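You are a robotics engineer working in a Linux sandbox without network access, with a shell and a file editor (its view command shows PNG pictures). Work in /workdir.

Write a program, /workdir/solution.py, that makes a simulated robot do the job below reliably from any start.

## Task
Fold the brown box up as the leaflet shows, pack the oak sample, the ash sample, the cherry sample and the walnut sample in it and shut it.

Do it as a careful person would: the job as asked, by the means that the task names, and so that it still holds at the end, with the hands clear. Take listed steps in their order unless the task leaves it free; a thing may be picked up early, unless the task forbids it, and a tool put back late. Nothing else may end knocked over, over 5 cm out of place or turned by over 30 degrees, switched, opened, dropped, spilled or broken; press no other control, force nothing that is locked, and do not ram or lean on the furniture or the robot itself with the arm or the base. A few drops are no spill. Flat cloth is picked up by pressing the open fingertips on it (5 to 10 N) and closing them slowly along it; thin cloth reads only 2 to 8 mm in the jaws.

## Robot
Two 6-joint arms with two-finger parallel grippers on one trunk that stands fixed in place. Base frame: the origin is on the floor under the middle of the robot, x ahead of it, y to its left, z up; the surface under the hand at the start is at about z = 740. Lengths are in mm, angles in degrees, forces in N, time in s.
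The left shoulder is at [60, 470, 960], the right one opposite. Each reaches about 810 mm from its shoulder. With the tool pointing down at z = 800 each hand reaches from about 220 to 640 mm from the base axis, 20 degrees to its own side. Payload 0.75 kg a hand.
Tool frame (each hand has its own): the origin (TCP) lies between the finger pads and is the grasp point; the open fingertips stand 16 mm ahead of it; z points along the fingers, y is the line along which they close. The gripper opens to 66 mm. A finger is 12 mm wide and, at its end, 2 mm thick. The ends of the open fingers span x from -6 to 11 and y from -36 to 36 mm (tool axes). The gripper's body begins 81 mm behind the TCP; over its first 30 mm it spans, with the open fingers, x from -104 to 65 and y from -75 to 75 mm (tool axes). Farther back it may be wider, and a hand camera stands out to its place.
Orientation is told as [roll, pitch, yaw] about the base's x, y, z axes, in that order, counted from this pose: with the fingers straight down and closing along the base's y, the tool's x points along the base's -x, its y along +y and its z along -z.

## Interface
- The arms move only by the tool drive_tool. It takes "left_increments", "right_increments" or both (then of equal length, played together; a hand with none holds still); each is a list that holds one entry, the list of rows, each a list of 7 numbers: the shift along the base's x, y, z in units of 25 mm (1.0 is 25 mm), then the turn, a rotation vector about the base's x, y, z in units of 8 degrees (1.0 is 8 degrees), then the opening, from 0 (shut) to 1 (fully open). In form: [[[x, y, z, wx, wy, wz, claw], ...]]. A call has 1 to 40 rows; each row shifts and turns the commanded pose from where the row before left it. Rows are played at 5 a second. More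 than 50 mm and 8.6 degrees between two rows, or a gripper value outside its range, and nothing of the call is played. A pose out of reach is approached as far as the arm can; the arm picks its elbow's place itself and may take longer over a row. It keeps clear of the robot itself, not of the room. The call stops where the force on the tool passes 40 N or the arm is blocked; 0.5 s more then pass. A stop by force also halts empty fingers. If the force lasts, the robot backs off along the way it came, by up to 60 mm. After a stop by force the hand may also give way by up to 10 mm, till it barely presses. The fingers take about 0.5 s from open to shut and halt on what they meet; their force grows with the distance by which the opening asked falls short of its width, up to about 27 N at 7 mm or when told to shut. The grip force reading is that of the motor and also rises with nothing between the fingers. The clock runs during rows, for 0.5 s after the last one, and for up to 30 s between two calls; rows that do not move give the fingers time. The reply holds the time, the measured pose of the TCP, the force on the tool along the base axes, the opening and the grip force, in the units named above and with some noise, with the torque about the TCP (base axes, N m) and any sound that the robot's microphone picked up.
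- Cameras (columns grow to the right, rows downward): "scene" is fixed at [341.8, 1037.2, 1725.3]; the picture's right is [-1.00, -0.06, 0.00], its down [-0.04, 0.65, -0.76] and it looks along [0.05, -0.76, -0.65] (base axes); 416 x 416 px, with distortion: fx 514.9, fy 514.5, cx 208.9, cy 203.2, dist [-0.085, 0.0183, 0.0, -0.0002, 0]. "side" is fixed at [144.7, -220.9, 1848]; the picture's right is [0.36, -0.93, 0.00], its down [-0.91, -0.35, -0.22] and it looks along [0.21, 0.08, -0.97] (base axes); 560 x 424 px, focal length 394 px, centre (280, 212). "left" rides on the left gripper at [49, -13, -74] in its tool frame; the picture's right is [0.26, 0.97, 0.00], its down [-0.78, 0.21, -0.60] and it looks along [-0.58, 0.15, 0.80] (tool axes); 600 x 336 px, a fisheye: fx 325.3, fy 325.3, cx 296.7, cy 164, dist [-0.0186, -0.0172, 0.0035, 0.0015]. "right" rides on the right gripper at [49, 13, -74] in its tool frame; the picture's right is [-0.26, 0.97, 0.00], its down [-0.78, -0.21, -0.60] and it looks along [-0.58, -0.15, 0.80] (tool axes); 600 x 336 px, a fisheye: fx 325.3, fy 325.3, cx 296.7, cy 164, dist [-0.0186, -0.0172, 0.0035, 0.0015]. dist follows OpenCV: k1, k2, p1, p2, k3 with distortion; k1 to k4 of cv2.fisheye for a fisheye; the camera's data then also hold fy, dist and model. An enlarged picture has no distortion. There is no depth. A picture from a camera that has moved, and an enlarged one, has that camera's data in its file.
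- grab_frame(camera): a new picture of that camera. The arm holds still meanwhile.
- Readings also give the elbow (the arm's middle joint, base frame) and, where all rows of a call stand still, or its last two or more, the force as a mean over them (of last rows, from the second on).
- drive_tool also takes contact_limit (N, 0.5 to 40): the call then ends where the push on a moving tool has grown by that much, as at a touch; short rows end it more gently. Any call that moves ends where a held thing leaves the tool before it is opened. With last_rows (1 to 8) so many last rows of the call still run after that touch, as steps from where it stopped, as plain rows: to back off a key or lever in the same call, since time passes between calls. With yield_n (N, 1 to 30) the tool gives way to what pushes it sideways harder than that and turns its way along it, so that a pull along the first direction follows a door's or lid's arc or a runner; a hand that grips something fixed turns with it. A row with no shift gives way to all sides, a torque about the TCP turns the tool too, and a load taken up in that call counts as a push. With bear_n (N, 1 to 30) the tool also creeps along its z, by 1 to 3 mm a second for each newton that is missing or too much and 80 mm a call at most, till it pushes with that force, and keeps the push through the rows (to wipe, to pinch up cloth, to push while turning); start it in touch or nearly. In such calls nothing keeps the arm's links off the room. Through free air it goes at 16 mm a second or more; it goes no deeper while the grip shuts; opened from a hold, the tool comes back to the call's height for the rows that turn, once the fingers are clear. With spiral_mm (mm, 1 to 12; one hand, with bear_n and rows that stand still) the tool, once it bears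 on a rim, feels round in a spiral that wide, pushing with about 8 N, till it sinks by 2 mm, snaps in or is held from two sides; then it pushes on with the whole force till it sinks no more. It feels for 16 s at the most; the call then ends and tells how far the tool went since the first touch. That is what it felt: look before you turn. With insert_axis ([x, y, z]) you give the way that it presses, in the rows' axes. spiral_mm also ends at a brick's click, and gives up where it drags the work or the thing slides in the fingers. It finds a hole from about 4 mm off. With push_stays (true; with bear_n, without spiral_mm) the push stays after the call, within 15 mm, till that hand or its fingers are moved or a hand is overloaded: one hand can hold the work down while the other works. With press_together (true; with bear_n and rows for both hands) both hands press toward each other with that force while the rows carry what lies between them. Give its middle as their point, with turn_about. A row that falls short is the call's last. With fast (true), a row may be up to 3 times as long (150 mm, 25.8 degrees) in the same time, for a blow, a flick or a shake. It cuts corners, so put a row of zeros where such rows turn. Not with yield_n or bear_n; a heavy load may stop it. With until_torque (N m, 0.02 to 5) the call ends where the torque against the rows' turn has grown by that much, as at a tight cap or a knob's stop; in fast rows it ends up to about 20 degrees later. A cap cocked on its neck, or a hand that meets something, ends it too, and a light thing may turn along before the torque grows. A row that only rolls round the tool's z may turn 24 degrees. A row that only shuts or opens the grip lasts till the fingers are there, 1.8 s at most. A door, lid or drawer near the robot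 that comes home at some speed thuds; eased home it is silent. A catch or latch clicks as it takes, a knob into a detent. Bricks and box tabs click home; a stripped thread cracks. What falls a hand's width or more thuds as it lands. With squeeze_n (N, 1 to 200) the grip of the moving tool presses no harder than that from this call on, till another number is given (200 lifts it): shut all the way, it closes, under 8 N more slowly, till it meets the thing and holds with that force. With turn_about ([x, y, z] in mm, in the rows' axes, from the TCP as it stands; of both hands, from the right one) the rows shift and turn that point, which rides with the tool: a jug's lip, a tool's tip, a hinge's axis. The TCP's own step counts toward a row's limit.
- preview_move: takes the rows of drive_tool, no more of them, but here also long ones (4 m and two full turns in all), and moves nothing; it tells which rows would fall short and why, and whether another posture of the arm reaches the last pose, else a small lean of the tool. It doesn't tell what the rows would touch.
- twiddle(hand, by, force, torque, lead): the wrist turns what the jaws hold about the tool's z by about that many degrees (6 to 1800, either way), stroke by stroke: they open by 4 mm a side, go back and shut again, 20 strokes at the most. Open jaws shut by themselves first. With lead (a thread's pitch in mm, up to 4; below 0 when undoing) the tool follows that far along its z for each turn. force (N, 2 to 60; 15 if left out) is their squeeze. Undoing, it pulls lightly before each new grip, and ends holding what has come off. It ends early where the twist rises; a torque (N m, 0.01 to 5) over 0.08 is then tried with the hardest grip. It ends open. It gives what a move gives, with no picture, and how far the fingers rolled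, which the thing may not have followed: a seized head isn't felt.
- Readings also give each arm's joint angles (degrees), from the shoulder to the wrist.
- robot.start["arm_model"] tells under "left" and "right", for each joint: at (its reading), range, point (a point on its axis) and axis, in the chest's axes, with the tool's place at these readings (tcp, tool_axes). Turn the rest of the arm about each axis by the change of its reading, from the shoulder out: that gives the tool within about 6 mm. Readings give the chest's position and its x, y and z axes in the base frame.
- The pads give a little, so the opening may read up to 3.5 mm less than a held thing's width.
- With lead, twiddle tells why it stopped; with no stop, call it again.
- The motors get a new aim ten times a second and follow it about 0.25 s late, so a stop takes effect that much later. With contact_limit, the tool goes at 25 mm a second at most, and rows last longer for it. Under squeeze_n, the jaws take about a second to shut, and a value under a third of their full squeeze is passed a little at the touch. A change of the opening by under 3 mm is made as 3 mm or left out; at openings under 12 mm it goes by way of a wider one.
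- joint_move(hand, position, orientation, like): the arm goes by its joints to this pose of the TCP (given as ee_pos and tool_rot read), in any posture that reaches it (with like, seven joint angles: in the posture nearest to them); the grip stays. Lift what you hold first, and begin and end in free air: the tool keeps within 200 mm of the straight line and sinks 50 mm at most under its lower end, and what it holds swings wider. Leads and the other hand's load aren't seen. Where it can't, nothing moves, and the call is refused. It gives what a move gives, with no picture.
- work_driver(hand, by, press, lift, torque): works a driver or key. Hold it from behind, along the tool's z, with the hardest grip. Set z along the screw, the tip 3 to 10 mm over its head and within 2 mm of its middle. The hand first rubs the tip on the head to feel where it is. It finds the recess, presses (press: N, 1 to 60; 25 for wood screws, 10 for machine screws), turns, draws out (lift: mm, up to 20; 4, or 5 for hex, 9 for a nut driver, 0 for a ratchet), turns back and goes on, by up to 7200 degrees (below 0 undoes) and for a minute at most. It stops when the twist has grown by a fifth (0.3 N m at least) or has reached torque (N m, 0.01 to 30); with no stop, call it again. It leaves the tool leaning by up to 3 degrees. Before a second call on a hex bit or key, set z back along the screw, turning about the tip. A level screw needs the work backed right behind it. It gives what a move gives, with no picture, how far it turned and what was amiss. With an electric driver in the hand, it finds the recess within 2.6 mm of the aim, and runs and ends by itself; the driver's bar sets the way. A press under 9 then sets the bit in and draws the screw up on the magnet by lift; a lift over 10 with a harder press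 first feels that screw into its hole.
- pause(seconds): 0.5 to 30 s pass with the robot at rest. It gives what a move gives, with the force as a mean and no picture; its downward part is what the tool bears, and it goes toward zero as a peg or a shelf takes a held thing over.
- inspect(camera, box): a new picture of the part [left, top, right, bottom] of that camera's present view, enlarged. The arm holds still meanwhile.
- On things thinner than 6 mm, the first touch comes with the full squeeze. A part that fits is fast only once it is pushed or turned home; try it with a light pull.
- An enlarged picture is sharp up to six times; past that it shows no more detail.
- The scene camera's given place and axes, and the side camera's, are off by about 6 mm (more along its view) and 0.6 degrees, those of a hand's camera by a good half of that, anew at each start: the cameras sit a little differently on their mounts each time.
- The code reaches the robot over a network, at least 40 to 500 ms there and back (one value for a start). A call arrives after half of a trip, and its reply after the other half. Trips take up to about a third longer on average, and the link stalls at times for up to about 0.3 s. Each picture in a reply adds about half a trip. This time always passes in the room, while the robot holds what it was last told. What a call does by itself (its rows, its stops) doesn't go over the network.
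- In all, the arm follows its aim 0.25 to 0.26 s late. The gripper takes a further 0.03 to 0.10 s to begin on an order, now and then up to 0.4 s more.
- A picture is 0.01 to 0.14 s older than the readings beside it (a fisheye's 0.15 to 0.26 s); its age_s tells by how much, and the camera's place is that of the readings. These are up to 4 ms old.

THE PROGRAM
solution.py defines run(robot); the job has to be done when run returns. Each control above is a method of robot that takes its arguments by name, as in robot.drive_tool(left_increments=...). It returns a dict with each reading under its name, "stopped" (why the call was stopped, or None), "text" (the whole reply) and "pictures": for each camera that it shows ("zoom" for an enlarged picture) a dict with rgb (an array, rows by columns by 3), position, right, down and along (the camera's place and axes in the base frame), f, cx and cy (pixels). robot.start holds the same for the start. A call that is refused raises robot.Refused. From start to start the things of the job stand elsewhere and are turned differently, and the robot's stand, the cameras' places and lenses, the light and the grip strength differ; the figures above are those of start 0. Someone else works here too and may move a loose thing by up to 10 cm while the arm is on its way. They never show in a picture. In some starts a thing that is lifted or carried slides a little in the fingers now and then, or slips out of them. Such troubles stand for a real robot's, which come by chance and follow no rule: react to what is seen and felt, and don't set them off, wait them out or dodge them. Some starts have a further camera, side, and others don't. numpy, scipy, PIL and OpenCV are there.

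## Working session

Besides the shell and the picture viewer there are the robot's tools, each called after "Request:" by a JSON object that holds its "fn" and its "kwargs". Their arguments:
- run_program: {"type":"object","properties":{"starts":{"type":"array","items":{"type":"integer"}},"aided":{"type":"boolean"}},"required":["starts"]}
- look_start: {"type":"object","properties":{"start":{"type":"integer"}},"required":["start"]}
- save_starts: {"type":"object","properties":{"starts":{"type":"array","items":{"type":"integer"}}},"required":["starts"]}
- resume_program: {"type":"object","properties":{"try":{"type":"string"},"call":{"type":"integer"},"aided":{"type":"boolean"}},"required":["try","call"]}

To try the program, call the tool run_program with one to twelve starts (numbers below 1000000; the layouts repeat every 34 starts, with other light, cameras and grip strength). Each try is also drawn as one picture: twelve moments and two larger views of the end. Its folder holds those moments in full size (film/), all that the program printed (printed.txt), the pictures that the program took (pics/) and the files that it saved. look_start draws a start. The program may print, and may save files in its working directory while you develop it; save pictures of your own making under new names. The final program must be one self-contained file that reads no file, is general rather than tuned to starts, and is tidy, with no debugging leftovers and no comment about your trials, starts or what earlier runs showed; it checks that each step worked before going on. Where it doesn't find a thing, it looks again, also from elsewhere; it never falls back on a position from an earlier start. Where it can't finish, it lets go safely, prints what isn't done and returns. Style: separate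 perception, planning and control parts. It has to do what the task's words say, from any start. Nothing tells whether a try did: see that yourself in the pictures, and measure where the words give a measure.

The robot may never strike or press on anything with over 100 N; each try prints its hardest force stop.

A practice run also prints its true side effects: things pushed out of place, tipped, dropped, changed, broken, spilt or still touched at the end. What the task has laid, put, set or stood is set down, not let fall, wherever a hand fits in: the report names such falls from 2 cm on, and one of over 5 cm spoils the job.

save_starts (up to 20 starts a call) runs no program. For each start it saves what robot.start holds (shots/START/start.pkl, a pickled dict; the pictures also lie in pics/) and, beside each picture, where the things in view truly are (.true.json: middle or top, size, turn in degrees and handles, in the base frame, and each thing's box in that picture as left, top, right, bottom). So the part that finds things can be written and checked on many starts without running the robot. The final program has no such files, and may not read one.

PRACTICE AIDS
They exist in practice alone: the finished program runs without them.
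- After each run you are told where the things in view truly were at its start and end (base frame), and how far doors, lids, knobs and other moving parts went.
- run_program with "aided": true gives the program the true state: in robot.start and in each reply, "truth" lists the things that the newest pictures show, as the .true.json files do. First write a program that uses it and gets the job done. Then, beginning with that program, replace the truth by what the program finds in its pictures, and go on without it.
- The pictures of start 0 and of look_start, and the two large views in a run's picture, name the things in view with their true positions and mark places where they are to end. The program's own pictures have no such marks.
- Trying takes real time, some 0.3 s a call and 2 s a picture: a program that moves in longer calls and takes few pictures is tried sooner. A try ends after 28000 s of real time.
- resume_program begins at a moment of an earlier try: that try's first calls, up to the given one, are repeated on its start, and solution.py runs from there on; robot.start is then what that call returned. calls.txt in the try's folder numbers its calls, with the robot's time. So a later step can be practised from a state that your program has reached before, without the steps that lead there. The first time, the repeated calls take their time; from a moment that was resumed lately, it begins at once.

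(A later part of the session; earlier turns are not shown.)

```bash
cd /workdir && cat src/50_control.py src/60_job.py
```

```text
# ======================================================================================
# Control
# ======================================================================================

class Trouble(Exception):
    """A step did not come off."""


class Slipped(Trouble):
    """What a hand carried has left it."""


class Arm:
    """One arm. Turns true tool poses into orders that allow for its sag, friction and softness."""

    FRICTION = vec(0.25, 0.66, 0.36, 0.08, 0.0, 0.26)
    GIVE = np.degrees(1 / vec(46, 200, 190, 100, 90, 10.4))
    TRAIL = vec(0.25, 0.0, 0.0, 0.05, 0.45, 0.2)

    def __init__(self, hand, survey, reading):
        self.hand, self.survey = hand, survey
        self.note(reading)
        self.opening = min(OPENING, self.width)
        self.heading = np.zeros(6)
        self.goal = self.joints
        self.order = self.joints + self.sag(self.joints)
        self.aim = Aim(self.tool, self.opening)

    def note(self, reading):
        R = Rotation.from_euler("xyz", reading[self.hand + "_tool_rot"], degrees=True).as_matrix() @ TOOL_DOWN
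        listed = np.delete(np.array(reading[self.hand + "_joint angles"], float), 2)
        exact = arm_joints(self.hand, Pose(reading[self.hand + "_ee_pos"], R))
        self.joints = exact if exact is not None and np.abs(exact - listed).max() < 1 else listed
        self.width = reading[self.hand + "_gripper_width"]
        self.force = np.array(reading[self.hand + "_contact_force"], float)

    @property
    def tool(self):
        return arm_chain(self.hand, self.joints + self.survey.offsets(self.hand))[0]

    @property
    def astray(self):
        """How far the tool is from its aim."""
        return distance(self.tool, self.aim.tool)

    def sag(self, q):
        tool, _, points = arm_chain(self.hand, q)
        elbow, wrist, hand = (np.linalg.norm((p - points[0])[:2]) for p in (points[2], points[3], tool @ (-110 * Z)))
        return vec(0, -(0.9 * elbow + 0.9 * wrist + 1.9 * hand) / 1000, -0.2, 0, 0, 0)

    def bend(self, q, aim):
        """How far beyond the goal the joints have to be told to go, to push as wanted."""
        tool, axes, points = arm_chain(self.hand, q)
        return self.GIVE * (np.cross(axes, (tool @ aim.at - points) / 1000) @ aim.push)

    def solve(self, tool):
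        q = arm_joints(self.hand, tool)
        if q is None:
            raise Trouble(f"the {self.hand} hand cannot reach {np.round(tool.p)}")
        return q - self.survey.offsets(self.hand)

    def rows(self, aims):
        """Rows for drive_tool that pass through these aims, one row each."""
        rows = []
        for aim in aims:
            goal = self.solve(aim.tool)
            step = goal - self.goal
            self.heading = np.clip(self.heading + step / 0.15, -1, 1)
            order = goal + self.sag(goal) + self.FRICTION * self.heading + self.bend(goal, aim)
            rows.append(self.row(order + self.TRAIL * step * (aim is not aims[-1]), aim.opening))
            self.goal, self.aim = goal, aim
        return rows

    def row(self, order, opening):
        before, after = arm_chain(self.hand, self.order)[0], arm_chain(self.hand, order)[0]
        shift, spin = after.p - before.p, turn_between(before.R, after.R)
        share = min(1.0, 49.5 / max(np.linalg.norm(shift), 1e-9), 8.5 / max(np.linalg.norm(spin), 1e-9))
        if share < 1:
            order = arm_joints(self.hand, nudged(before, share * np.r_[shift, spin]))
        self.order, self.opening = order, opening
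        return [float(v) for v in (*(share * shift / 25), *(share * spin / 8), np.clip(opening / OPENING, 0, 1))]

    def anchor(self):
        """At rest, the joints show where the standing order truly lies, given that the push is as planned."""
        self.order = self.joints + self.sag(self.joints) + self.FRICTION * self.heading + self.bend(self.joints, self.aim)
        self.goal = self.joints

    def halted(self):
        """After a stop, the arm is told to stay where it stands, and pushes no more."""
        self.heading, self.aim = np.zeros(6), Aim(self.tool, self.opening)
        self.anchor()


class Rig:
    """Both arms and the cameras."""

    def __init__(self, robot):
        self.robot, self.survey = robot, Survey()
        self.arms = {hand: Arm(hand, self.survey, robot.start) for hand in SHOULDER}
        self.reply = robot.start

    def play(self, ways, rest=1, carrying=False, **options):
        """Plays a list of aims for each arm that is to move, together."""
        count = max(len(aims) for aims in ways.values()) + rest
        ways = {arm: aims + [aims[-1].copy() for _ in range(count - len(aims))] for arm, aims in ways.items()}
        done = 0
        while done < count:
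            standing = {arm: arm.aim for arm in self.arms.values() if arm not in ways}
            self.drive({arm: arm.rows(aims[done:done + 40]) for arm, aims in ways.items()}, **options)
            stop = self.reply["stopped"]
            if not stop and "out of reach" not in self.reply["text"]:
                done += 40
                continue
            for arm in self.arms.values() if stop else ways:
                arm.halted()
            pressing_on = {arm: arm.rows([aim, aim.copy()]) for arm, aim in standing.items() if stop and aim.push.any()}
            if pressing_on:
                self.drive(pressing_on)
            if not stop or "left the tool" not in stop:
                raise Trouble(stop or "a pose was out of reach")
            if carrying:
                raise Slipped("a sample slipped from the fingers")
            row = re.search(r"row (\d+)", stop)
            done += max(1, int(row.group(1)) - 1) if row else 40

    def drive(self, rows, **options):
        self.reply = self.robot.drive_tool(**{arm.hand + "_increments": [r] for arm, r in rows.items()}, **options)
        for arm in self.arms.values():
            arm.note(self.reply)

    def move(self, arm, *aims, speed=1.0, **options):
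        self.play({arm: straight(arm.aim, aims, speed)}, **options)

    def settle(self, arm, **options):
        """Takes out what is left of the error, in free air."""
        for _ in range(3):
            if arm.astray < 1.5:
                return
            arm.anchor()
            self.play({arm: [arm.aim]}, **options)

    def travel(self, goals, least=95.0, **options):
        """Takes hands through free air to these aims, over the box and at least so high over the table."""
        ways = {}
        for arm, aim in goals.items():
            height = clearance(self.survey.box, self.survey.angles, arm.tool.p, aim.tool.p, least)
            ways[arm] = detour(arm.hand, arm.aim, aim, height)
        self.play(ways, rest=2, **options)
        for arm in goals:
            arm.anchor()

    def lift(self, arm, by):
        """Stops pushing and goes straight up."""
        free = arm.aim.copy(push=(0, 0, 0))
        self.move(arm, free, free.copy(shift=by * Z), speed=1.5, rest=0)

    def grip(self, arm, opening, rest=2, **options):
        self.play({arm: [arm.aim.copy(opening=opening)]}, rest=rest, **options)

    def look(self, camera):
        picture = self.robot.grab_frame(camera=camera)["pictures"][camera]
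        return View(picture, camera, self.arms[camera].joints if camera in self.arms else None)


# ======================================================================================
# The job
# ======================================================================================

class Scout:
    """Moves the cameras about and keeps track of the box and the samples."""

    def __init__(self, rig):
        self.rig, self.survey = rig, rig.survey
        self.cameras = [name for name in ("scene", "side") if name in rig.robot.start["pictures"]]
        self.samples, self.chart, self.fixed = {}, None, None

    def arm_at(self, point):
        return self.rig.arms["left" if point[1] > 0 else "right"]

    def look_at(self, points, distance=280, **turns):
        """Each hand takes a picture of the point on its side."""
        goals = {}
        for point in points:
            arm = self.arm_at(point)
            goals[arm] = viewing(point, facing(arm.hand, point, **turns), distance)
        self.rig.travel(goals)
        return [self.rig.look(arm.hand) for arm in goals]

    def overview(self):
        """Pictures of both ends of the table, and from the fixed cameras."""
        views = []
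        for x, y, lean in ((540, 330, 0), (400, 480, -15)):
            views += self.look_at([vec(x, y, TABLE_Z), vec(x, -y, TABLE_Z)], 330, lean=lean)
        return views + [self.rig.look(name) for name in self.cameras]

    def ends(self):
        """Points near the two ends of the blank, one for each hand to look at."""
        ends = sorted(self.survey.box @ [(0, 220, 0), (0, -110, 0)], key=lambda point: -point[1])
        return [np.clip(ends[0], (340, 150, 0), (400, 300, 1e3)), np.clip(ends[1], (340, -300, 0), (400, -150, 1e3))]

    def explore(self):
        """Finds the blank and the samples, and learns from the blank how far the arms' readings are off."""
        start = self.rig.robot.start["pictures"]
        views = [View(start[name], name) for name in self.cameras]
        views += [View(start[hand], hand, arm.joints) for hand, arm in self.rig.arms.items()]
        self.survey.unsettle(25, 5, find_blank(views)[0])
        fitted = [self.survey.absorb(view) for view in views]
        for distance, lean, tilt, spin in ((300, -15, 0, 0), (260, 0, -20, -75), (260, 0, 20, 75), (280, -25, -25, 0)):
            for view in self.look_at(self.ends(), distance, lean=lean, tilt=tilt, spin=spin):
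                fitted.append(self.survey.absorb(view))
                views.append(view)
        views += self.overview()
        self.chart = Chart(views, self.survey)
        blocks = self.chart.blocks()
        if len(blocks) < 4:
            raise Trouble("not all samples are to be seen")
        self.samples = self.chart.named(blocks[:4])
        movable = self.chart.covered(work_zone(self.survey.box, self.survey.box)[:-1] + self.outlines())
        bare = cv2.morphologyEx(np.uint8(self.chart.bare), cv2.MORPH_CLOSE, np.ones((5, 5))) > 0
        self.fixed = ~bare & (self.chart.room(movable) > 20)

    def outlines(self, but=None):
        return [pose @ SAMPLE_CORNERS for name, pose in self.samples.items() if name != but]

    def see_box(self, arm, mm=3.0, degrees=1.0):
        """Measures the box's place anew, from where the hand is."""
        self.survey.unsettle(mm, degrees)
        return self.survey.absorb(self.rig.look(arm.hand))

    def see_blank(self):
        self.survey.unsettle(10, 3)
        return [self.survey.absorb(view) for view in self.look_at(self.ends(), lean=-10)]

    def search(self):
        """Looks all over the table for the samples that are not packed yet."""
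        blocks = Chart(self.overview(), self.survey).blocks(0.55)
        gaps = [[np.linalg.norm(block.p - pose.p) for block in blocks] for pose in self.samples.values()]
        names = list(self.samples)
        for i, j in zip(*linear_sum_assignment(np.square(gaps))):
            self.samples[names[i]] = blocks[j]

    def see_sample(self, name):
        """Hovers over a sample and measures its pose. Gives the arm that did."""
        for _ in range(4):
            guess = self.samples[name]
            arm = self.arm_at(guess.p)
            aim = gripping_aim(arm.hand, guess) or (sliding_aims(arm.hand, [guess.p + SAMPLE[2] * Z], 0, 0) or [None])[0]
            if aim is None:
                raise Trouble(f"the {name} sample lies out of reach")
            self.rig.travel({arm: viewing(guess.p + 10 * Z, aim.tool.R, 230)})
            view = self.rig.look(arm.hand)
            others = [pose for other, pose in self.samples.items() if other != name]
            blocks = [block for block in Chart([view], self.survey).blocks(0.5)
                      if all(np.linalg.norm(block.p - other.p) > 35 for other in others)]
            block = min(blocks, key=lambda block: np.linalg.norm(block.p - guess.p), default=None)
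            pose = block and np.linalg.norm(block.p - guess.p) < 160 and fit_sample(view, self.survey.camera(view), block)
            if not pose:
                self.search()
                continue
            self.samples[name] = pose
            if np.linalg.norm(pose.p - guess.p) < 25 and abs(wrap(2 * (pose.yaw - guess.yaw))) < 50:
                return arm
        raise Trouble(f"the {name} sample is not to be seen")


class Packer:
    """Handles the samples."""

    def __init__(self, rig, scout):
        self.rig, self.scout, self.survey = rig, scout, rig.survey
        self.slots = [vec(x, y, CARD) for x in (31, -31) for y in (46, -32)]

    def slide(self, arm, name):
        """Slides a sample to where the hand can take it."""
        rig, scout, box = self.rig, self.scout, self.survey.box
        blocked = scout.fixed | scout.chart.covered(scout.outlines(name) + work_zone(box, box)[:-1])
        aims = slide_into_reach(scout.chart, arm.hand, scout.samples[name], blocked)
        rig.travel({arm: aims[0].copy(push=(0, 0, 0), shift=15 * Z)}, 60)
        rig.move(arm, aims[0].copy(push=aims[0].push * Z))
        rig.play({arm: aims}, rest=2)
        rig.lift(arm, 40)
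        scout.samples[name] = scout.samples[name].shifted(aims[-1].tool.p - aims[0].tool.p)

    def reach_for(self, name):
        """Hovers over a sample, having slid it into reach if need be. Gives the arm and its grip."""
        for _ in range(4):
            arm = self.scout.see_sample(name)
            aim = gripping_aim(arm.hand, self.scout.samples[name])
            if aim:
                return arm, aim
            self.slide(arm, name)
        raise Trouble(f"the {name} sample does not come into reach")

    def take(self, name):
        """Grips a sample and lifts it off the table. Gives the arm."""
        rig = self.rig
        for _ in range(4):
            arm, aim = self.reach_for(name)
            rig.travel({arm: aim.copy(shift=80 * Z)}, 80)
            rig.move(arm, aim.copy(shift=24 * Z), speed=1.5)
            rig.settle(arm)
            rig.move(arm, aim)
            if arm.astray < 8:
                rig.grip(arm, 0, squeeze_n=200)
                if abs(arm.width + 1.5 - SAMPLE[1]) < 4:
                    rig.move(arm, arm.aim.copy(shift=30 * Z), carrying=True, rest=0)
                    return arm
                rig.grip(arm, OPENING)
            rig.lift(arm, 40)
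        raise Trouble(f"the {name} sample cannot be gripped")

    def set_down(self, arm, aim):
        rig = self.rig
        rig.settle(arm, carrying=True)
        rig.move(arm, aim.copy(opening=0, shift=4 * Z), aim.copy(opening=0, push=-5 * Z), speed=0.7, carrying=True)
        rig.grip(arm, 56)
        rig.lift(arm, 55)

    def shift(self, name, carry):
        """Takes a sample and has it carried somewhere; finds and takes it again if it slips."""
        for _ in range(4):
            try:
< truncated lines 325-346 >
...lf.reach_for(name)
            if chart.room(zone)[chart.covered([scout.samples[name] @ SAMPLE_CORNERS])].min() < 28:
                self.shift(name, park)

    def stow(self, arm, name):
        """Carries the held sample into the box and sets it down on the free place nearest to that arm's end."""
        rig, box = self.rig, self.survey.box
        end = np.sign((box.inverse() @ SHOULDER[arm.hand])[1])
        slot = max(self.slots, key=lambda slot: end * slot[1])
        aim = fingertip(slot + 8 * Z, leaning(upright(end * Y), end * Y, GRIP_LEAN), 0).placed(box)
        height = clearance(box, self.survey.angles, arm.tool.p, box @ slot, 85)
        entry = [aim.copy(shift=box.R @ vec(0, 170, height - 11))] if end > 0 else []
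        entry.append(aim.copy(shift=70 * Z))
        rig.travel({arm: entry[0]}, 80, carrying=True)
        rig.move(arm, *entry[1:], aim.copy(shift=28 * Z), carrying=True)
        self.set_down(arm, aim)
        self.slots = [other for other in self.slots if other is not slot]
        del self.scout.samples[name]
        rig.move(arm, *[aim.copy(opening=OPENING) for aim in reversed(entry)], speed=1.5)
        rig.look(arm.hand)
        rig.travel({arm: standing_by(arm.hand)})

    def pack(self, name):
        self.shift(name, self.stow)


class Folder:
    """Folds the box. The fore hand works at its front, the aft hand at its lid; one holds while the other folds."""

    def __init__(self, rig, scout):
        self.rig, self.scout, self.survey = rig, scout, rig.survey
        self.angles = self.survey.angles

    @property
    def aft(self):
        return self.scout.arm_at(self.survey.box.R[:, 1])

    @property
    def fore(self):
        return self.scout.arm_at(-self.survey.box.R[:, 1])

    def move(self, arm, *aims, **options):
        """Like the rig's, with the aims in the box's frame."""
        self.rig.move(arm, *[aim.placed(self.survey.box) for aim in aims], **options)

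    def travel(self, arm, aim):
        self.rig.travel({arm: aim.placed(self.survey.box)})

    def withdraw(self, arm, *by):
        free = arm.aim.copy(push=(0, 0, 0))
        self.rig.move(arm, free, free.copy(shift=self.survey.box.R @ by), speed=1.5, rest=0)

    def hold(self, arm, spot, toward, lean, press):
        """Presses the box down on the table."""
        self.travel(arm, pressing(spot, toward, lean, 22))
        self.move(arm, pressing(spot, toward, lean, 3))
        self.rig.settle(arm)
        self.move(arm, pressing(spot, toward, lean, 0, press))

    def hold_roll(self):
        self.hold(self.fore, vec(0, -88, WALL), -Y, 45, 15)

    def lay_out(self):
        """Drags the blank to the working place with a fingertip of each hand."""
        rig = self.rig
        for _ in range(5):
            self.scout.see_blank()
            box = self.survey.box
            place = working_place(box)
            if np.linalg.norm(box.p - place.p) < 12 and abs(wrap(box.yaw - place.yaw)) < 3:
                return
            frames = [between(box, place, t) for t in (0, *eased(3 + distance(box, place) / 9))]
            ways = {self.fore: dragging_aims(self.fore.hand, frames, (-80, -50)),
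                    self.aft: dragging_aims(self.aft.hand, frames, (270, 230, 200))}
            rig.travel({arm: aims[0].copy(push=(0, 0, 0), shift=12 * Z) for arm, aims in ways.items()})
            rig.play({arm: straight(arm.aim, [aims[0].copy(push=aims[0].push * Z)]) for arm, aims in ways.items()})
            rig.play(ways, rest=2)
            self.survey.unsettle(10, 3, place)
            rig.play({arm: straight(arm.aim, [arm.aim.copy(push=(0, 0, 0), shift=up * Z) for up in (0, 15)]) for arm in ways})
        raise Trouble("the blank does not come to its place")

    def nip(self, arm, fold, top):
        """Gets a flat panel off the table: pinches it between its crease and its edge and rolls the hand."""
        rig, level = self.rig, -3.5
        self.travel(arm, fold.nip(level, fold.span, lift=40, out=7))
        for _ in range(4):
            self.scout.see_box(arm)
            self.move(arm, fold.nip(level, fold.span, lift=4, out=7))
            rig.settle(arm)
            self.move(arm, fold.nip(level, fold.span, out=7, press=6),
                      fold.nip(level, fold.span, out=-1, press=6, inward=6), speed=0.6)
            self.move(arm, fold.nip(level, fold.span, press=22, inward=5), rest=0)
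            rig.grip(arm, fold.width - 10, rest=0, squeeze_n=10)
            width = arm.width + 2
            self.move(arm, *[fold.nip(roll, width, press=22, inward=5).copy(opening=fold.width - 10)
                             for roll in np.linspace(0, top, 6)], speed=0.8, rest=3)
            held = arm.width > width - 9
            self.move(arm, fold.nip(top, OPENING, press=6), fold.nip(top / 2, OPENING, press=6),
                      fold.nip(0, OPENING, press=3), fold.nip(0, OPENING, lift=2), rest=0)
            if held:
                return
            self.move(arm, fold.nip(0, OPENING, lift=40, out=7))
        raise Trouble(f"the {fold.name} does not come off the table")

    def sweep(self, arm, fold, top, dwell):
        """Gets a fingertip under a nipped panel and folds it well over, so that it keeps part of the angle."""
        self.move(arm, fold.foot(6), fold.foot(6, 5), fold.foot(-2, 5, 6), speed=0.6)
        self.move(arm, *[fold.behind(angle) for angle in np.linspace(12, top - 18, 16)])
        arm.anchor()
        self.move(arm, *[fold.behind(angle) for angle in np.linspace(top - 18, top, 4)], rest=5 * dwell, speed=0.7)
        back = 0.6 * top - 12
        self.move(arm, *[fold.behind(angle, effort=max(0, angle - back - 15) / (top - back))
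                         for angle in np.linspace(top, back, 8)], speed=1.3)
        self.rig.lift(arm, 55)

    def fold_up(self, arm, fold, nip, top, dwell, stays):
        self.nip(arm, fold, nip)
        self.sweep(arm, fold, top, dwell)
        self.angles[fold.name] = stays
        self.rig.look(arm.hand)

    def fold_ear(self, arm, side, end, top):
        self.travel(arm, ear_aim(side, end, -20).copy(shift=55 * Z))
        self.scout.see_box(arm)
        self.move(arm, *[ear_aim(side, end, angle) for angle in np.linspace(-20, top, 12)], speed=0.8, rest=20)
        self.move(arm, *[ear_aim(side, end, angle, 0) for angle in np.linspace(top, 50, 6)],
                  ear_aim(side, end, 50, 0).copy(shift=50 * Z), speed=1.2)
        self.angles[("back ear" if end > 0 else "front ear") + TAG[side]] = 85 if end > 0 else 78
        self.rig.look(arm.hand)

    def raise_sides(self):
        self.hold(self.aft, vec(0, 72, 0), Y, 42, 20)
        for side in (1, -1):
            self.fold_up(self.fore, side_fold(side, -55), 27, 138, 6, 80)

    def fold_front_ears(self):
        arm = self.fore
        for side, top in ((1, 143), (-1, 136)):
            self.fold_ear(arm, side, -1, top)
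        for fold in (side_fold(-1, -20), side_fold(1, -20)):
            self.travel(arm, fold.behind(62, effort=0).copy(shift=30 * Z))
            self.move(arm, fold.behind(62, effort=0), fold.behind(80, effort=0), fold.behind(92, effort=0.5), speed=0.7, rest=3)
            self.move(arm, fold.behind(70, effort=0), fold.behind(70, effort=0).copy(shift=35 * Z))

    def roll_front(self):
        """Raises the front wall, rolls the inner wall over the ears and presses its tabs into the slots."""
        rig, arm, R = self.rig, self.fore, upright(-X)
        self.nip(arm, Fold("inner wall", vec(0, -148.5, 0), -Y, 48.1, 170, R, 12), 30)
        self.move(arm, *[fingertip(vec(0, y, z), leaning(R, -Y, 35), OPENING, -Y, push)
                         for y, z, push in ((-204, 6, 0 * Z), (-204, 0, -3 * Z), (-191, 0, 3 * (Y - Z)))], speed=0.6)
        self.move(arm, *[scooping_aim(R, *way) for way in ((5, 9, 8, 1), (20, 12, 10, 1.5), (36, 13, 10, 1.5))], speed=0.6)
        self.move(arm, *[scooping_aim(R, *way) for way in ((22, 8, 6), (12, 4, 4), (10, 4, 4, 0, 22))])
        rig.lift(arm, 45)
        behind = rolling_aim(R, 14, 5, 5, 20, gap=12)
        self.move(arm, behind.copy(shift=45 * Z), behind, squeeze_n=200)
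        rig.settle(arm)
        for stretch in ROLL:
            self.move(arm, *[rolling_aim(R, *way) for way in stretch], speed=0.5)
            if arm.astray > 32:
                raise Trouble("the front wall jams")
        self.move(arm, pinching_aim(13, 24, 3), speed=0.5)
        shut = pinching_aim(13, 10).placed(self.survey.box)
        rig.play({arm: [arm.aim.toward(shut, t) for t in (0.25, 0.5, 0.75, 1)] + [shut.copy(opening=0)]}, rest=3)
        for press in (15, 26, 0):
            self.move(arm, pinching_aim(11, 10, press).copy(opening=0), rest=2 * (press > 0))
        rig.grip(arm, 35)
        rig.lift(arm, 60)
        self.angles.update({name: 89.5 for name in ("side+", "side-", "front", "top", "inner", "front ear+", "front ear-")})
        above = fingertip(vec(0, -86.5, 62), upright(-Y), OPENING)
        self.travel(arm, above)
        rig.settle(arm)
        for press in (8, 16, 24):
            self.move(arm, above.copy(shift=-9 * Z, push=-press * Z), rest=2)
        rig.lift(arm, 60)
        rig.look(arm.hand)

    def crease_lid(self):
        """Folds the lid's wings and flap, while the lid still lies on the table."""
        wings = [Fold("wing" + TAG[side], vec(side * 82, 245, 0), side * X, 42.2, 161, upright(-Y)) for side in (1, -1)]
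        self.rig.lift(self.aft, 60)
        self.travel(self.aft, wings[0].nip(0, 60, lift=80))
        self.hold(self.fore, vec(0, 150, 0), -Y, 45, 20)
        for wing in wings:
            self.fold_up(self.aft, wing, 24, 165, 5, 96)
        self.fold_up(self.aft, Fold("flap", vec(0, 314.6, 0), Y, 41.6, 155, upright(-X)), 24, 95, 0, 45)
        self.rig.lift(self.fore, 70)

    def fold_back_ears(self):
        self.hold_roll()
        for side in (1, -1):
            self.fold_ear(self.aft, side, 1, 143)
        self.rig.lift(self.aft, 20)

    def swing(self, start, top, flip):
        """Gets two fingertips behind the raised lid and swings it up with the back wall."""
        self.travel(self.aft, swinging_aim(start, flip).copy(shift=45 * opening_out(start + 8)))
        self.move(self.aft, *[swinging_aim(angle, flip) for angle in np.linspace(start, 62, 8)], speed=1.2)
        self.move(self.aft, *[swinging_aim(angle, flip) for angle in np.linspace(62, top, 10)])

    def raise_back(self):
        """Lifts the lid by its flap, then folds the back wall up against the ears."""
        rig, arm = self.rig, self.aft
        self.travel(arm, lifting_aim(0, 40, 70))
        rig.lift(self.fore, 40)
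        self.hold(self.fore, vec(0, -45, 0), -Y, 10, 14)
        self.scout.see_box(arm)
        self.move(arm, lifting_aim(0, 40))
        rig.settle(arm)
        rig.grip(arm, 0, squeeze_n=200)
        self.move(arm, *[lifting_aim(angle, 0) for angle in np.linspace(0, 54, 8)], rest=15)
        self.move(arm, *[lifting_aim(angle, 0) for angle in np.linspace(54, 22, 5)], speed=1.3, rest=0)
        self.move(arm, lifting_aim(22, 50), lifting_aim(22, 50, 45))
        self.angles["back"] = 18
        rig.look(arm.hand)
        self.swing(6.5, 100, 1)
        rig.robot.pause(seconds=5)
        self.move(arm, *[swinging_aim(angle).copy(push=(0, 0, 0)) for angle in np.linspace(100, 25, 12)],
                  swinging_aim(25).copy(push=(0, 0, 0), shift=45 * opening_out(33)), speed=1.4)
        self.angles["back"] = 35
        self.withdraw(arm, 0, 70, 40)
        rig.lift(self.fore, 80)
        self.travel(self.fore, viewing(vec(0, 0, 0), upright(-Y), 260))
        self.scout.see_box(self.fore)
        rig.travel({arm: standing_by(arm.hand) for arm in (self.fore, self.aft)})

    def shut(self):
        """Swings the lid down, tucks its flap in behind the front wall and presses it home."""
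        rig, aft, fore = self.rig, self.aft, self.fore
        self.travel(fore, viewing(vec(0, 0, 0), upright(-Y), 260))
        self.scout.see_box(fore)
        self.hold_roll()
        self.swing(22, 134, -1)
        self.withdraw(fore, 0, -80, 60)
        self.move(aft, *[swinging_aim(angle, -1) for angle in np.linspace(134, 155, 5)], speed=0.7)
        if aft.astray > 9:
            raise Trouble("the lid's wings do not go in")
        self.angles.update(back=88, lid=67)
        self.travel(fore, tucking_aim(25, 40, gap=25).copy(shift=vec(0, -70, 20)))
        self.move(fore, tucking_aim(25, 40, gap=25), tucking_aim(25, 40, gap=8))
        rig.settle(fore)
        self.move(fore, tucking_aim(25, 40), tucking_aim(22, 46), speed=0.7)
        if fore.astray > 12:
            raise Trouble("the fingers miss the flap")
        self.withdraw(aft, 0, 60, 10)
        self.move(aft, backstop_aim(112, 75), backstop_aim(108, 8), backstop_aim(95, 6), speed=1.3)
        rig.settle(aft)
        self.move(aft, backstop_aim(95, 0, 3), backstop_aim(95, 0, 14), speed=0.7)
        box = self.survey.box
        self.survey.unsettle(0, 0, box.shifted(box.R @ Y * ((box.inverse() @ (aft.tool @ aft.aim.at))[1] - 94.5)))
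        self.move(fore, tucking_aim(21, 60), tucking_aim(19.5, 75), tucking_aim(19, 90), speed=0.6)
        fore.anchor()
        self.move(fore, tucking_aim(18, 103), speed=0.6)
        self.move(fore, tucking_aim(13, 101, 26), speed=0.5)
        self.move(fore, tucking_aim(8, 95, 17), speed=0.5)
        self.move(fore, tucking_aim(6, 45, 12), tucking_aim(0, 0, 9).copy(push=-4 * Z), speed=0.6, rest=25)
        self.move(fore, tucking_aim(0, 0, 9, gap=5), tucking_aim(0, 0, 9, gap=70))
        self.move(aft, backstop_aim(95, 0), backstop_aim(110, 10), backstop_aim(130, 120), speed=1.5)
        self.angles.update({"back": 89, "lid": 91, "flap": 88, "wing+": 92, "wing-": 92})
        self.travel(fore, viewing(vec(0, 0, 0), upright(-Y), 260))
        self.scout.see_box(fore)


def plan(rig):
    """The steps, each with what is left undone without it."""
    scout = Scout(rig)
    folder, packer = Folder(rig, scout), Packer(rig, scout)
    return [("finding the box and the samples", scout.explore),
            ("making room", packer.make_room),
            ("laying the blank out", folder.lay_out),
            ("raising the sides", folder.raise_sides),
            ("folding the front ears", folder.fold_front_ears),
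            ("rolling the front wall", folder.roll_front),
            ("folding the lid's wings and flap", folder.crease_lid),
            ("folding the back ears", folder.fold_back_ears),
            ("raising the back wall", folder.raise_back),
            *[(f"packing the {name} sample", partial(packer.pack, name)) for name in ("oak", "ash", "cherry", "walnut")],
            ("shutting the box", folder.shut)]


def run(robot):
    rig = Rig(robot)
    steps = plan(rig)
    for index, (_, step) in enumerate(steps):
        try:
            step()
        except (Trouble, robot.Refused) as trouble:
            print(f"Stopped: {trouble}. Not done: " + ", ".join(what for what, _ in steps[index:]) + ".")
            break
```

```bash
cd /workdir && sed -n 150,190p src/60_job.py && cat src/00_head.py src/10_geometry.py
```

```text
    def set_down(self, arm, aim):
        rig = self.rig
        rig.settle(arm, carrying=True)
        rig.move(arm, aim.copy(opening=0, shift=4 * Z), aim.copy(opening=0, push=-5 * Z), speed=0.7, carrying=True)
        rig.grip(arm, 56)
        rig.lift(arm, 55)

    def shift(self, name, carry):
        """Takes a sample and has it carried somewhere; finds and takes it again if it slips."""
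        for _ in range(4):
            try:
                return carry(self.take(name), name)
            except Slipped:
                arm = self.scout.arm_at(self.scout.samples[name].p)
                self.scout.samples[name] = on_table(*arm.tool.p[:2], Pose(R=arm.tool.R).yaw)
                self.rig.grip(arm, OPENING)
        raise Trouble(f"the {name} sample keeps slipping")

    def make_room(self):
        """Brings all samples within reach and out of the blank's way."""
        scout, chart, box = self.scout, self.scout.chart, self.survey.box
        zone = chart.covered(work_zone(box, working_place(box)))

        def park(arm, name):
            place = parking_place(chart, arm.hand, scout.samples[name], scout.fixed | zone | chart.covered(scout.outlines(name)))
            aim = gripping_aim(arm.hand, place, 0)
            self.rig.travel({arm: aim.copy(shift=30 * Z)}, 38, carrying=True)
            self.set_down(arm, aim)
            scout.samples[name] = place

        for name in scout.samples:
            if not gripping_aim(scout.arm_at(scout.samples[name].p).hand, scout.samples[name]):
                self.reach_for(name)
            if chart.room(zone)[chart.covered([scout.samples[name] @ SAMPLE_CORNERS])].min() < 28:
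                self.shift(name, park)

    def stow(self, arm, name):
        """Carries the held sample into the box and sets it down on the free place nearest to that arm's end."""
        rig, box = self.rig, self.survey.box
        end = np.sign((box.inverse() @ SHOULDER[arm.hand])[1])
        slot = max(self.slots, key=lambda slot: end * slot[1])
"""Fold a roll-end mailer box from its flat blank, pack four wood samples in it and shut it.

Lengths are in mm, angles in degrees. The parts are: geometry, perception, planning, control and the job.
"""
import math
import re
from functools import partial

import cv2
import numpy as np
from scipy.optimize import least_squares, linear_sum_assignment
from scipy.spatial.transform import Rotation


# ======================================================================================
# Geometry
# ======================================================================================

TABLE_Z = 740.0
X, Y, Z = np.eye(3)


def vec(*values):
    return np.array(values, float)


def unit(v):
    v = np.asarray(v, float)
    return v / np.linalg.norm(v)


def turn(axis, degrees):
    """Rotation matrix about an axis."""
    x, y, z = unit(axis)
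    k = np.array([[0, -z, y], [z, 0, -x], [-y, x, 0]])
    a = math.radians(degrees)
    return np.eye(3) + math.sin(a) * k + (1 - math.cos(a)) * k @ k


def turn_by(rotvec):
    return Rotation.from_rotvec(rotvec, degrees=True).as_matrix()


def turn_between(start, end):
    """Rotation vector that takes one orientation to another."""
    return Rotation.from_matrix(end @ start.T).as_rotvec(degrees=True)


def wrap(degrees):
    return (degrees + 180.0) % 360.0 - 180.0


class Pose:
    """A rigid placement: position p and axes R."""

    def __init__(self, p=(0, 0, 0), R=np.eye(3)):
        self.p = np.array(p, float)
        self.R = np.array(R, float)

    def __matmul__(self, other):
        if isinstance(other, Pose):
            return Pose(self.p + self.R @ other.p, self.R @ other.R)
        return np.asarray(other, float) @ self.R.T + self.p

    def inverse(self):
        return Pose(-self.R.T @ self.p, self.R.T)

    def shifted(self, by):
        return Pose(self.p + by, self.R)

    @property
    def yaw(self):
        return math.degrees(math.atan2(-self.R[0, 1], self.R[1, 1]))


def nudged(pose, by):
    """The pose shifted by the first three numbers and turned about its own origin by the last three."""
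    return Pose(pose.p + by[:3], turn_by(by[3:]) @ pose.R)


def on_table(x, y, yaw):
    return Pose((x, y, TABLE_Z), turn(Z, yaw))


def box_frame(x, y, yaw):
    """Under the middle of the box's floor: y toward the lid, z up, x away from the robot.

    With the lid on the right the frame is a mirrored one, so that one plan serves both ways round.
    """
    R = turn(Z, yaw)
    return Pose((x, y, TABLE_Z), R * vec(math.copysign(1, R[0, 0]), 1, 1))


CARD = 3.0
FLOOR_X, FLOOR_Y, WALL, LID = 86.5, 91.6, 50.0, 173.0
TAG = {1: "+", -1: "-"}
SAMPLE = vec(66, 46, 20)
SAMPLE_CORNERS = SAMPLE * np.array([(x, y, z) for z in (0, 1) for x, y in ((.5, .5), (-.5, .5), (-.5, -.5), (.5, -.5))])


def _whole(half):
    return half + [(-x, y) for x, y in reversed(half)]


def _panels():
    """name: (parent, point on the crease, crease's axis, outline on the flat blank)"""
    panels = {
        "floor": (None, (0, 0), X, _whole([(86.5, -91.6), (86.5, 91.6)])),
        "front": ("floor", (0, -91.6), -X, _whole([(88.5, -142.0), (88.5, -97.0), (86.5, -91.6)])),
        "top": ("front", (0, -141.6), -X, _whole([(84.3, -148.5), (84.8, -141.6)])),
        "inner": ("top", (0, -148.5), -X, _whole([(29, -196.6), (33, -199.6), (62, -199.6), (66, -196.6),
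                                                   (80.5, -196.6), (84.2, -148.5)])),
        "back": ("floor", (0, 91.6), X, _whole([(86.8, 91.6), (86.8, 141.6)])),
        "lid": ("back", (0, 141.6), X, _whole([(83, 141.6), (83, 314.6)])),
        "flap": ("lid", (0, 314.6), X, _whole([(77.5, 314.6), (65.4, 356.2)])),
    }
    for s, tag in TAG.items():
        def flip(points):
            return [(s * x, y) for x, y in points][::s]
        panels["side" + tag] = ("floor", (s * 86.5, 0), -s * Y,
                                flip([(86.5, -88.2), (137, -88.2), (137, 88.2), (86.5, 88.2)]))
        panels["front ear" + tag] = ("side" + tag, (s * 112, -88.2), -X,
                                     flip([(90.3, -148), (124.5, -148), (135.1, -128.5), (135.1, -88.2), (90.3, -88.2)]))
        panels["back ear" + tag] = ("side" + tag, (s * 112, 88.2), X,
                                    flip([(90.2, 88.2), (135, 88.2), (135, 125), (125, 145), (90.2, 145)]))
        panels["wing" + tag] = ("lid", (s * 82, 228), -s * Y,
                                flip([(82, 147.5), (90.8, 149.7), (97.5, 154), (107.5, 164.5), (116.4, 178),
                                      (124.2, 193.6), (124.2, 291.2), (82, 308.6)]))
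    return panels


PANELS = _panels()


def panel_poses(angles):
    """For each panel, the pose that takes its place on the flat blank to its place at these crease angles."""
    poses = {}
    for name, (parent, point, axis, _) in PANELS.items():
        if parent is None:
            poses[name] = Pose()
            continue
        R = turn(axis, angles.get(name, 0.0))
        crease = vec(*point, CARD / 2)
        poses[name] = poses[parent] @ Pose(crease - R @ crease, R)
    return poses


# The arms: waist, shoulder, elbow, forearm roll, wrist pitch, wrist roll.
SHOULDER = {"left": vec(60, 470, 960), "right": vec(60, -470, 960)}
SENSE = {"left": -1.0, "right": 1.0}
UPPER_ARM, FOREARM, HAND = vec(60, 0, 300), 300.0, 200.0
JOINT_RANGE = np.array([[-175, 175], [-104, 70], [2, 178], [-175, 175], [-105, 126], [-175, 175]], float)
WRIST_TO_TOOL = np.array([[0, 0, 1], [0, 1, 0], [-1, 0, 0.0]])
TOOL_DOWN = np.diag([-1.0, 1.0, -1.0])
OPENING, TIP = 66.0, 16.5


def arm_chain(hand, q):
    """Tool pose, joint axes and points on them at joint angles q."""
    s = SENSE[hand]
    waist = turn(Z, s * q[0])
    elbow = SHOULDER[hand] + waist @ turn(Y, q[1]) @ UPPER_ARM
    forearm = waist @ turn(Y, q[1] + q[2] - 90)
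    wrist = elbow + forearm[:, 0] * FOREARM
    rolled = forearm @ turn(X, s * q[3])
    R = rolled @ turn(Y, q[4]) @ turn(X, s * q[5]) @ WRIST_TO_TOOL
    axes = np.array([s * Z, waist[:, 1], waist[:, 1], s * forearm[:, 0], rolled[:, 1], s * R[:, 2]])
    points = np.array([SHOULDER[hand], SHOULDER[hand], elbow, wrist, wrist, wrist])
    return Pose(wrist + R[:, 2] * HAND, R), axes, points


def arm_joints(hand, tool):
    """Joint angles (elbow up, wrist bent down) for a tool pose, or None if it is out of reach."""
    s = SENSE[hand]
    w = tool.p - HAND * tool.R[:, 2] - SHOULDER[hand]
    upper, d = np.linalg.norm(UPPER_ARM), np.linalg.norm(w)
    if not 60 < d < upper + FOREARM - 0.5:
        return None
    azimuth, rise = math.degrees(math.atan2(w[1], w[0])), math.asin(w[2] / d)
    a = math.acos((upper ** 2 + d * d - FOREARM ** 2) / (2 * upper * d))
    b = math.acos((FOREARM ** 2 + d * d - upper ** 2) / (2 * FOREARM * d))
    shoulder = 90 - math.degrees(rise + a + math.atan2(UPPER_ARM[0], UPPER_ARM[2]))
    pitch = math.degrees(b - rise)
    m = (turn(Z, azimuth) @ turn(Y, pitch)).T @ tool.R @ WRIST_TO_TOOL.T
    bend = math.degrees(math.acos(min(1.0, max(-1.0, m[0, 0]))))
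    roll, spin = math.degrees(math.atan2(m[1, 0], -m[2, 0])), math.degrees(math.atan2(m[0, 1], m[0, 2]))
    return vec(s * azimuth, shoulder, pitch + 90 - shoulder, s * roll, bend, s * spin)


def tool_axes(along, closing):
    """Tool orientation with the fingers along one direction, closing as nearly as can be along another."""
    z = unit(along)
    y = unit(closing - z * np.dot(closing, z))
    return np.column_stack([np.cross(y, z), y, z])
```

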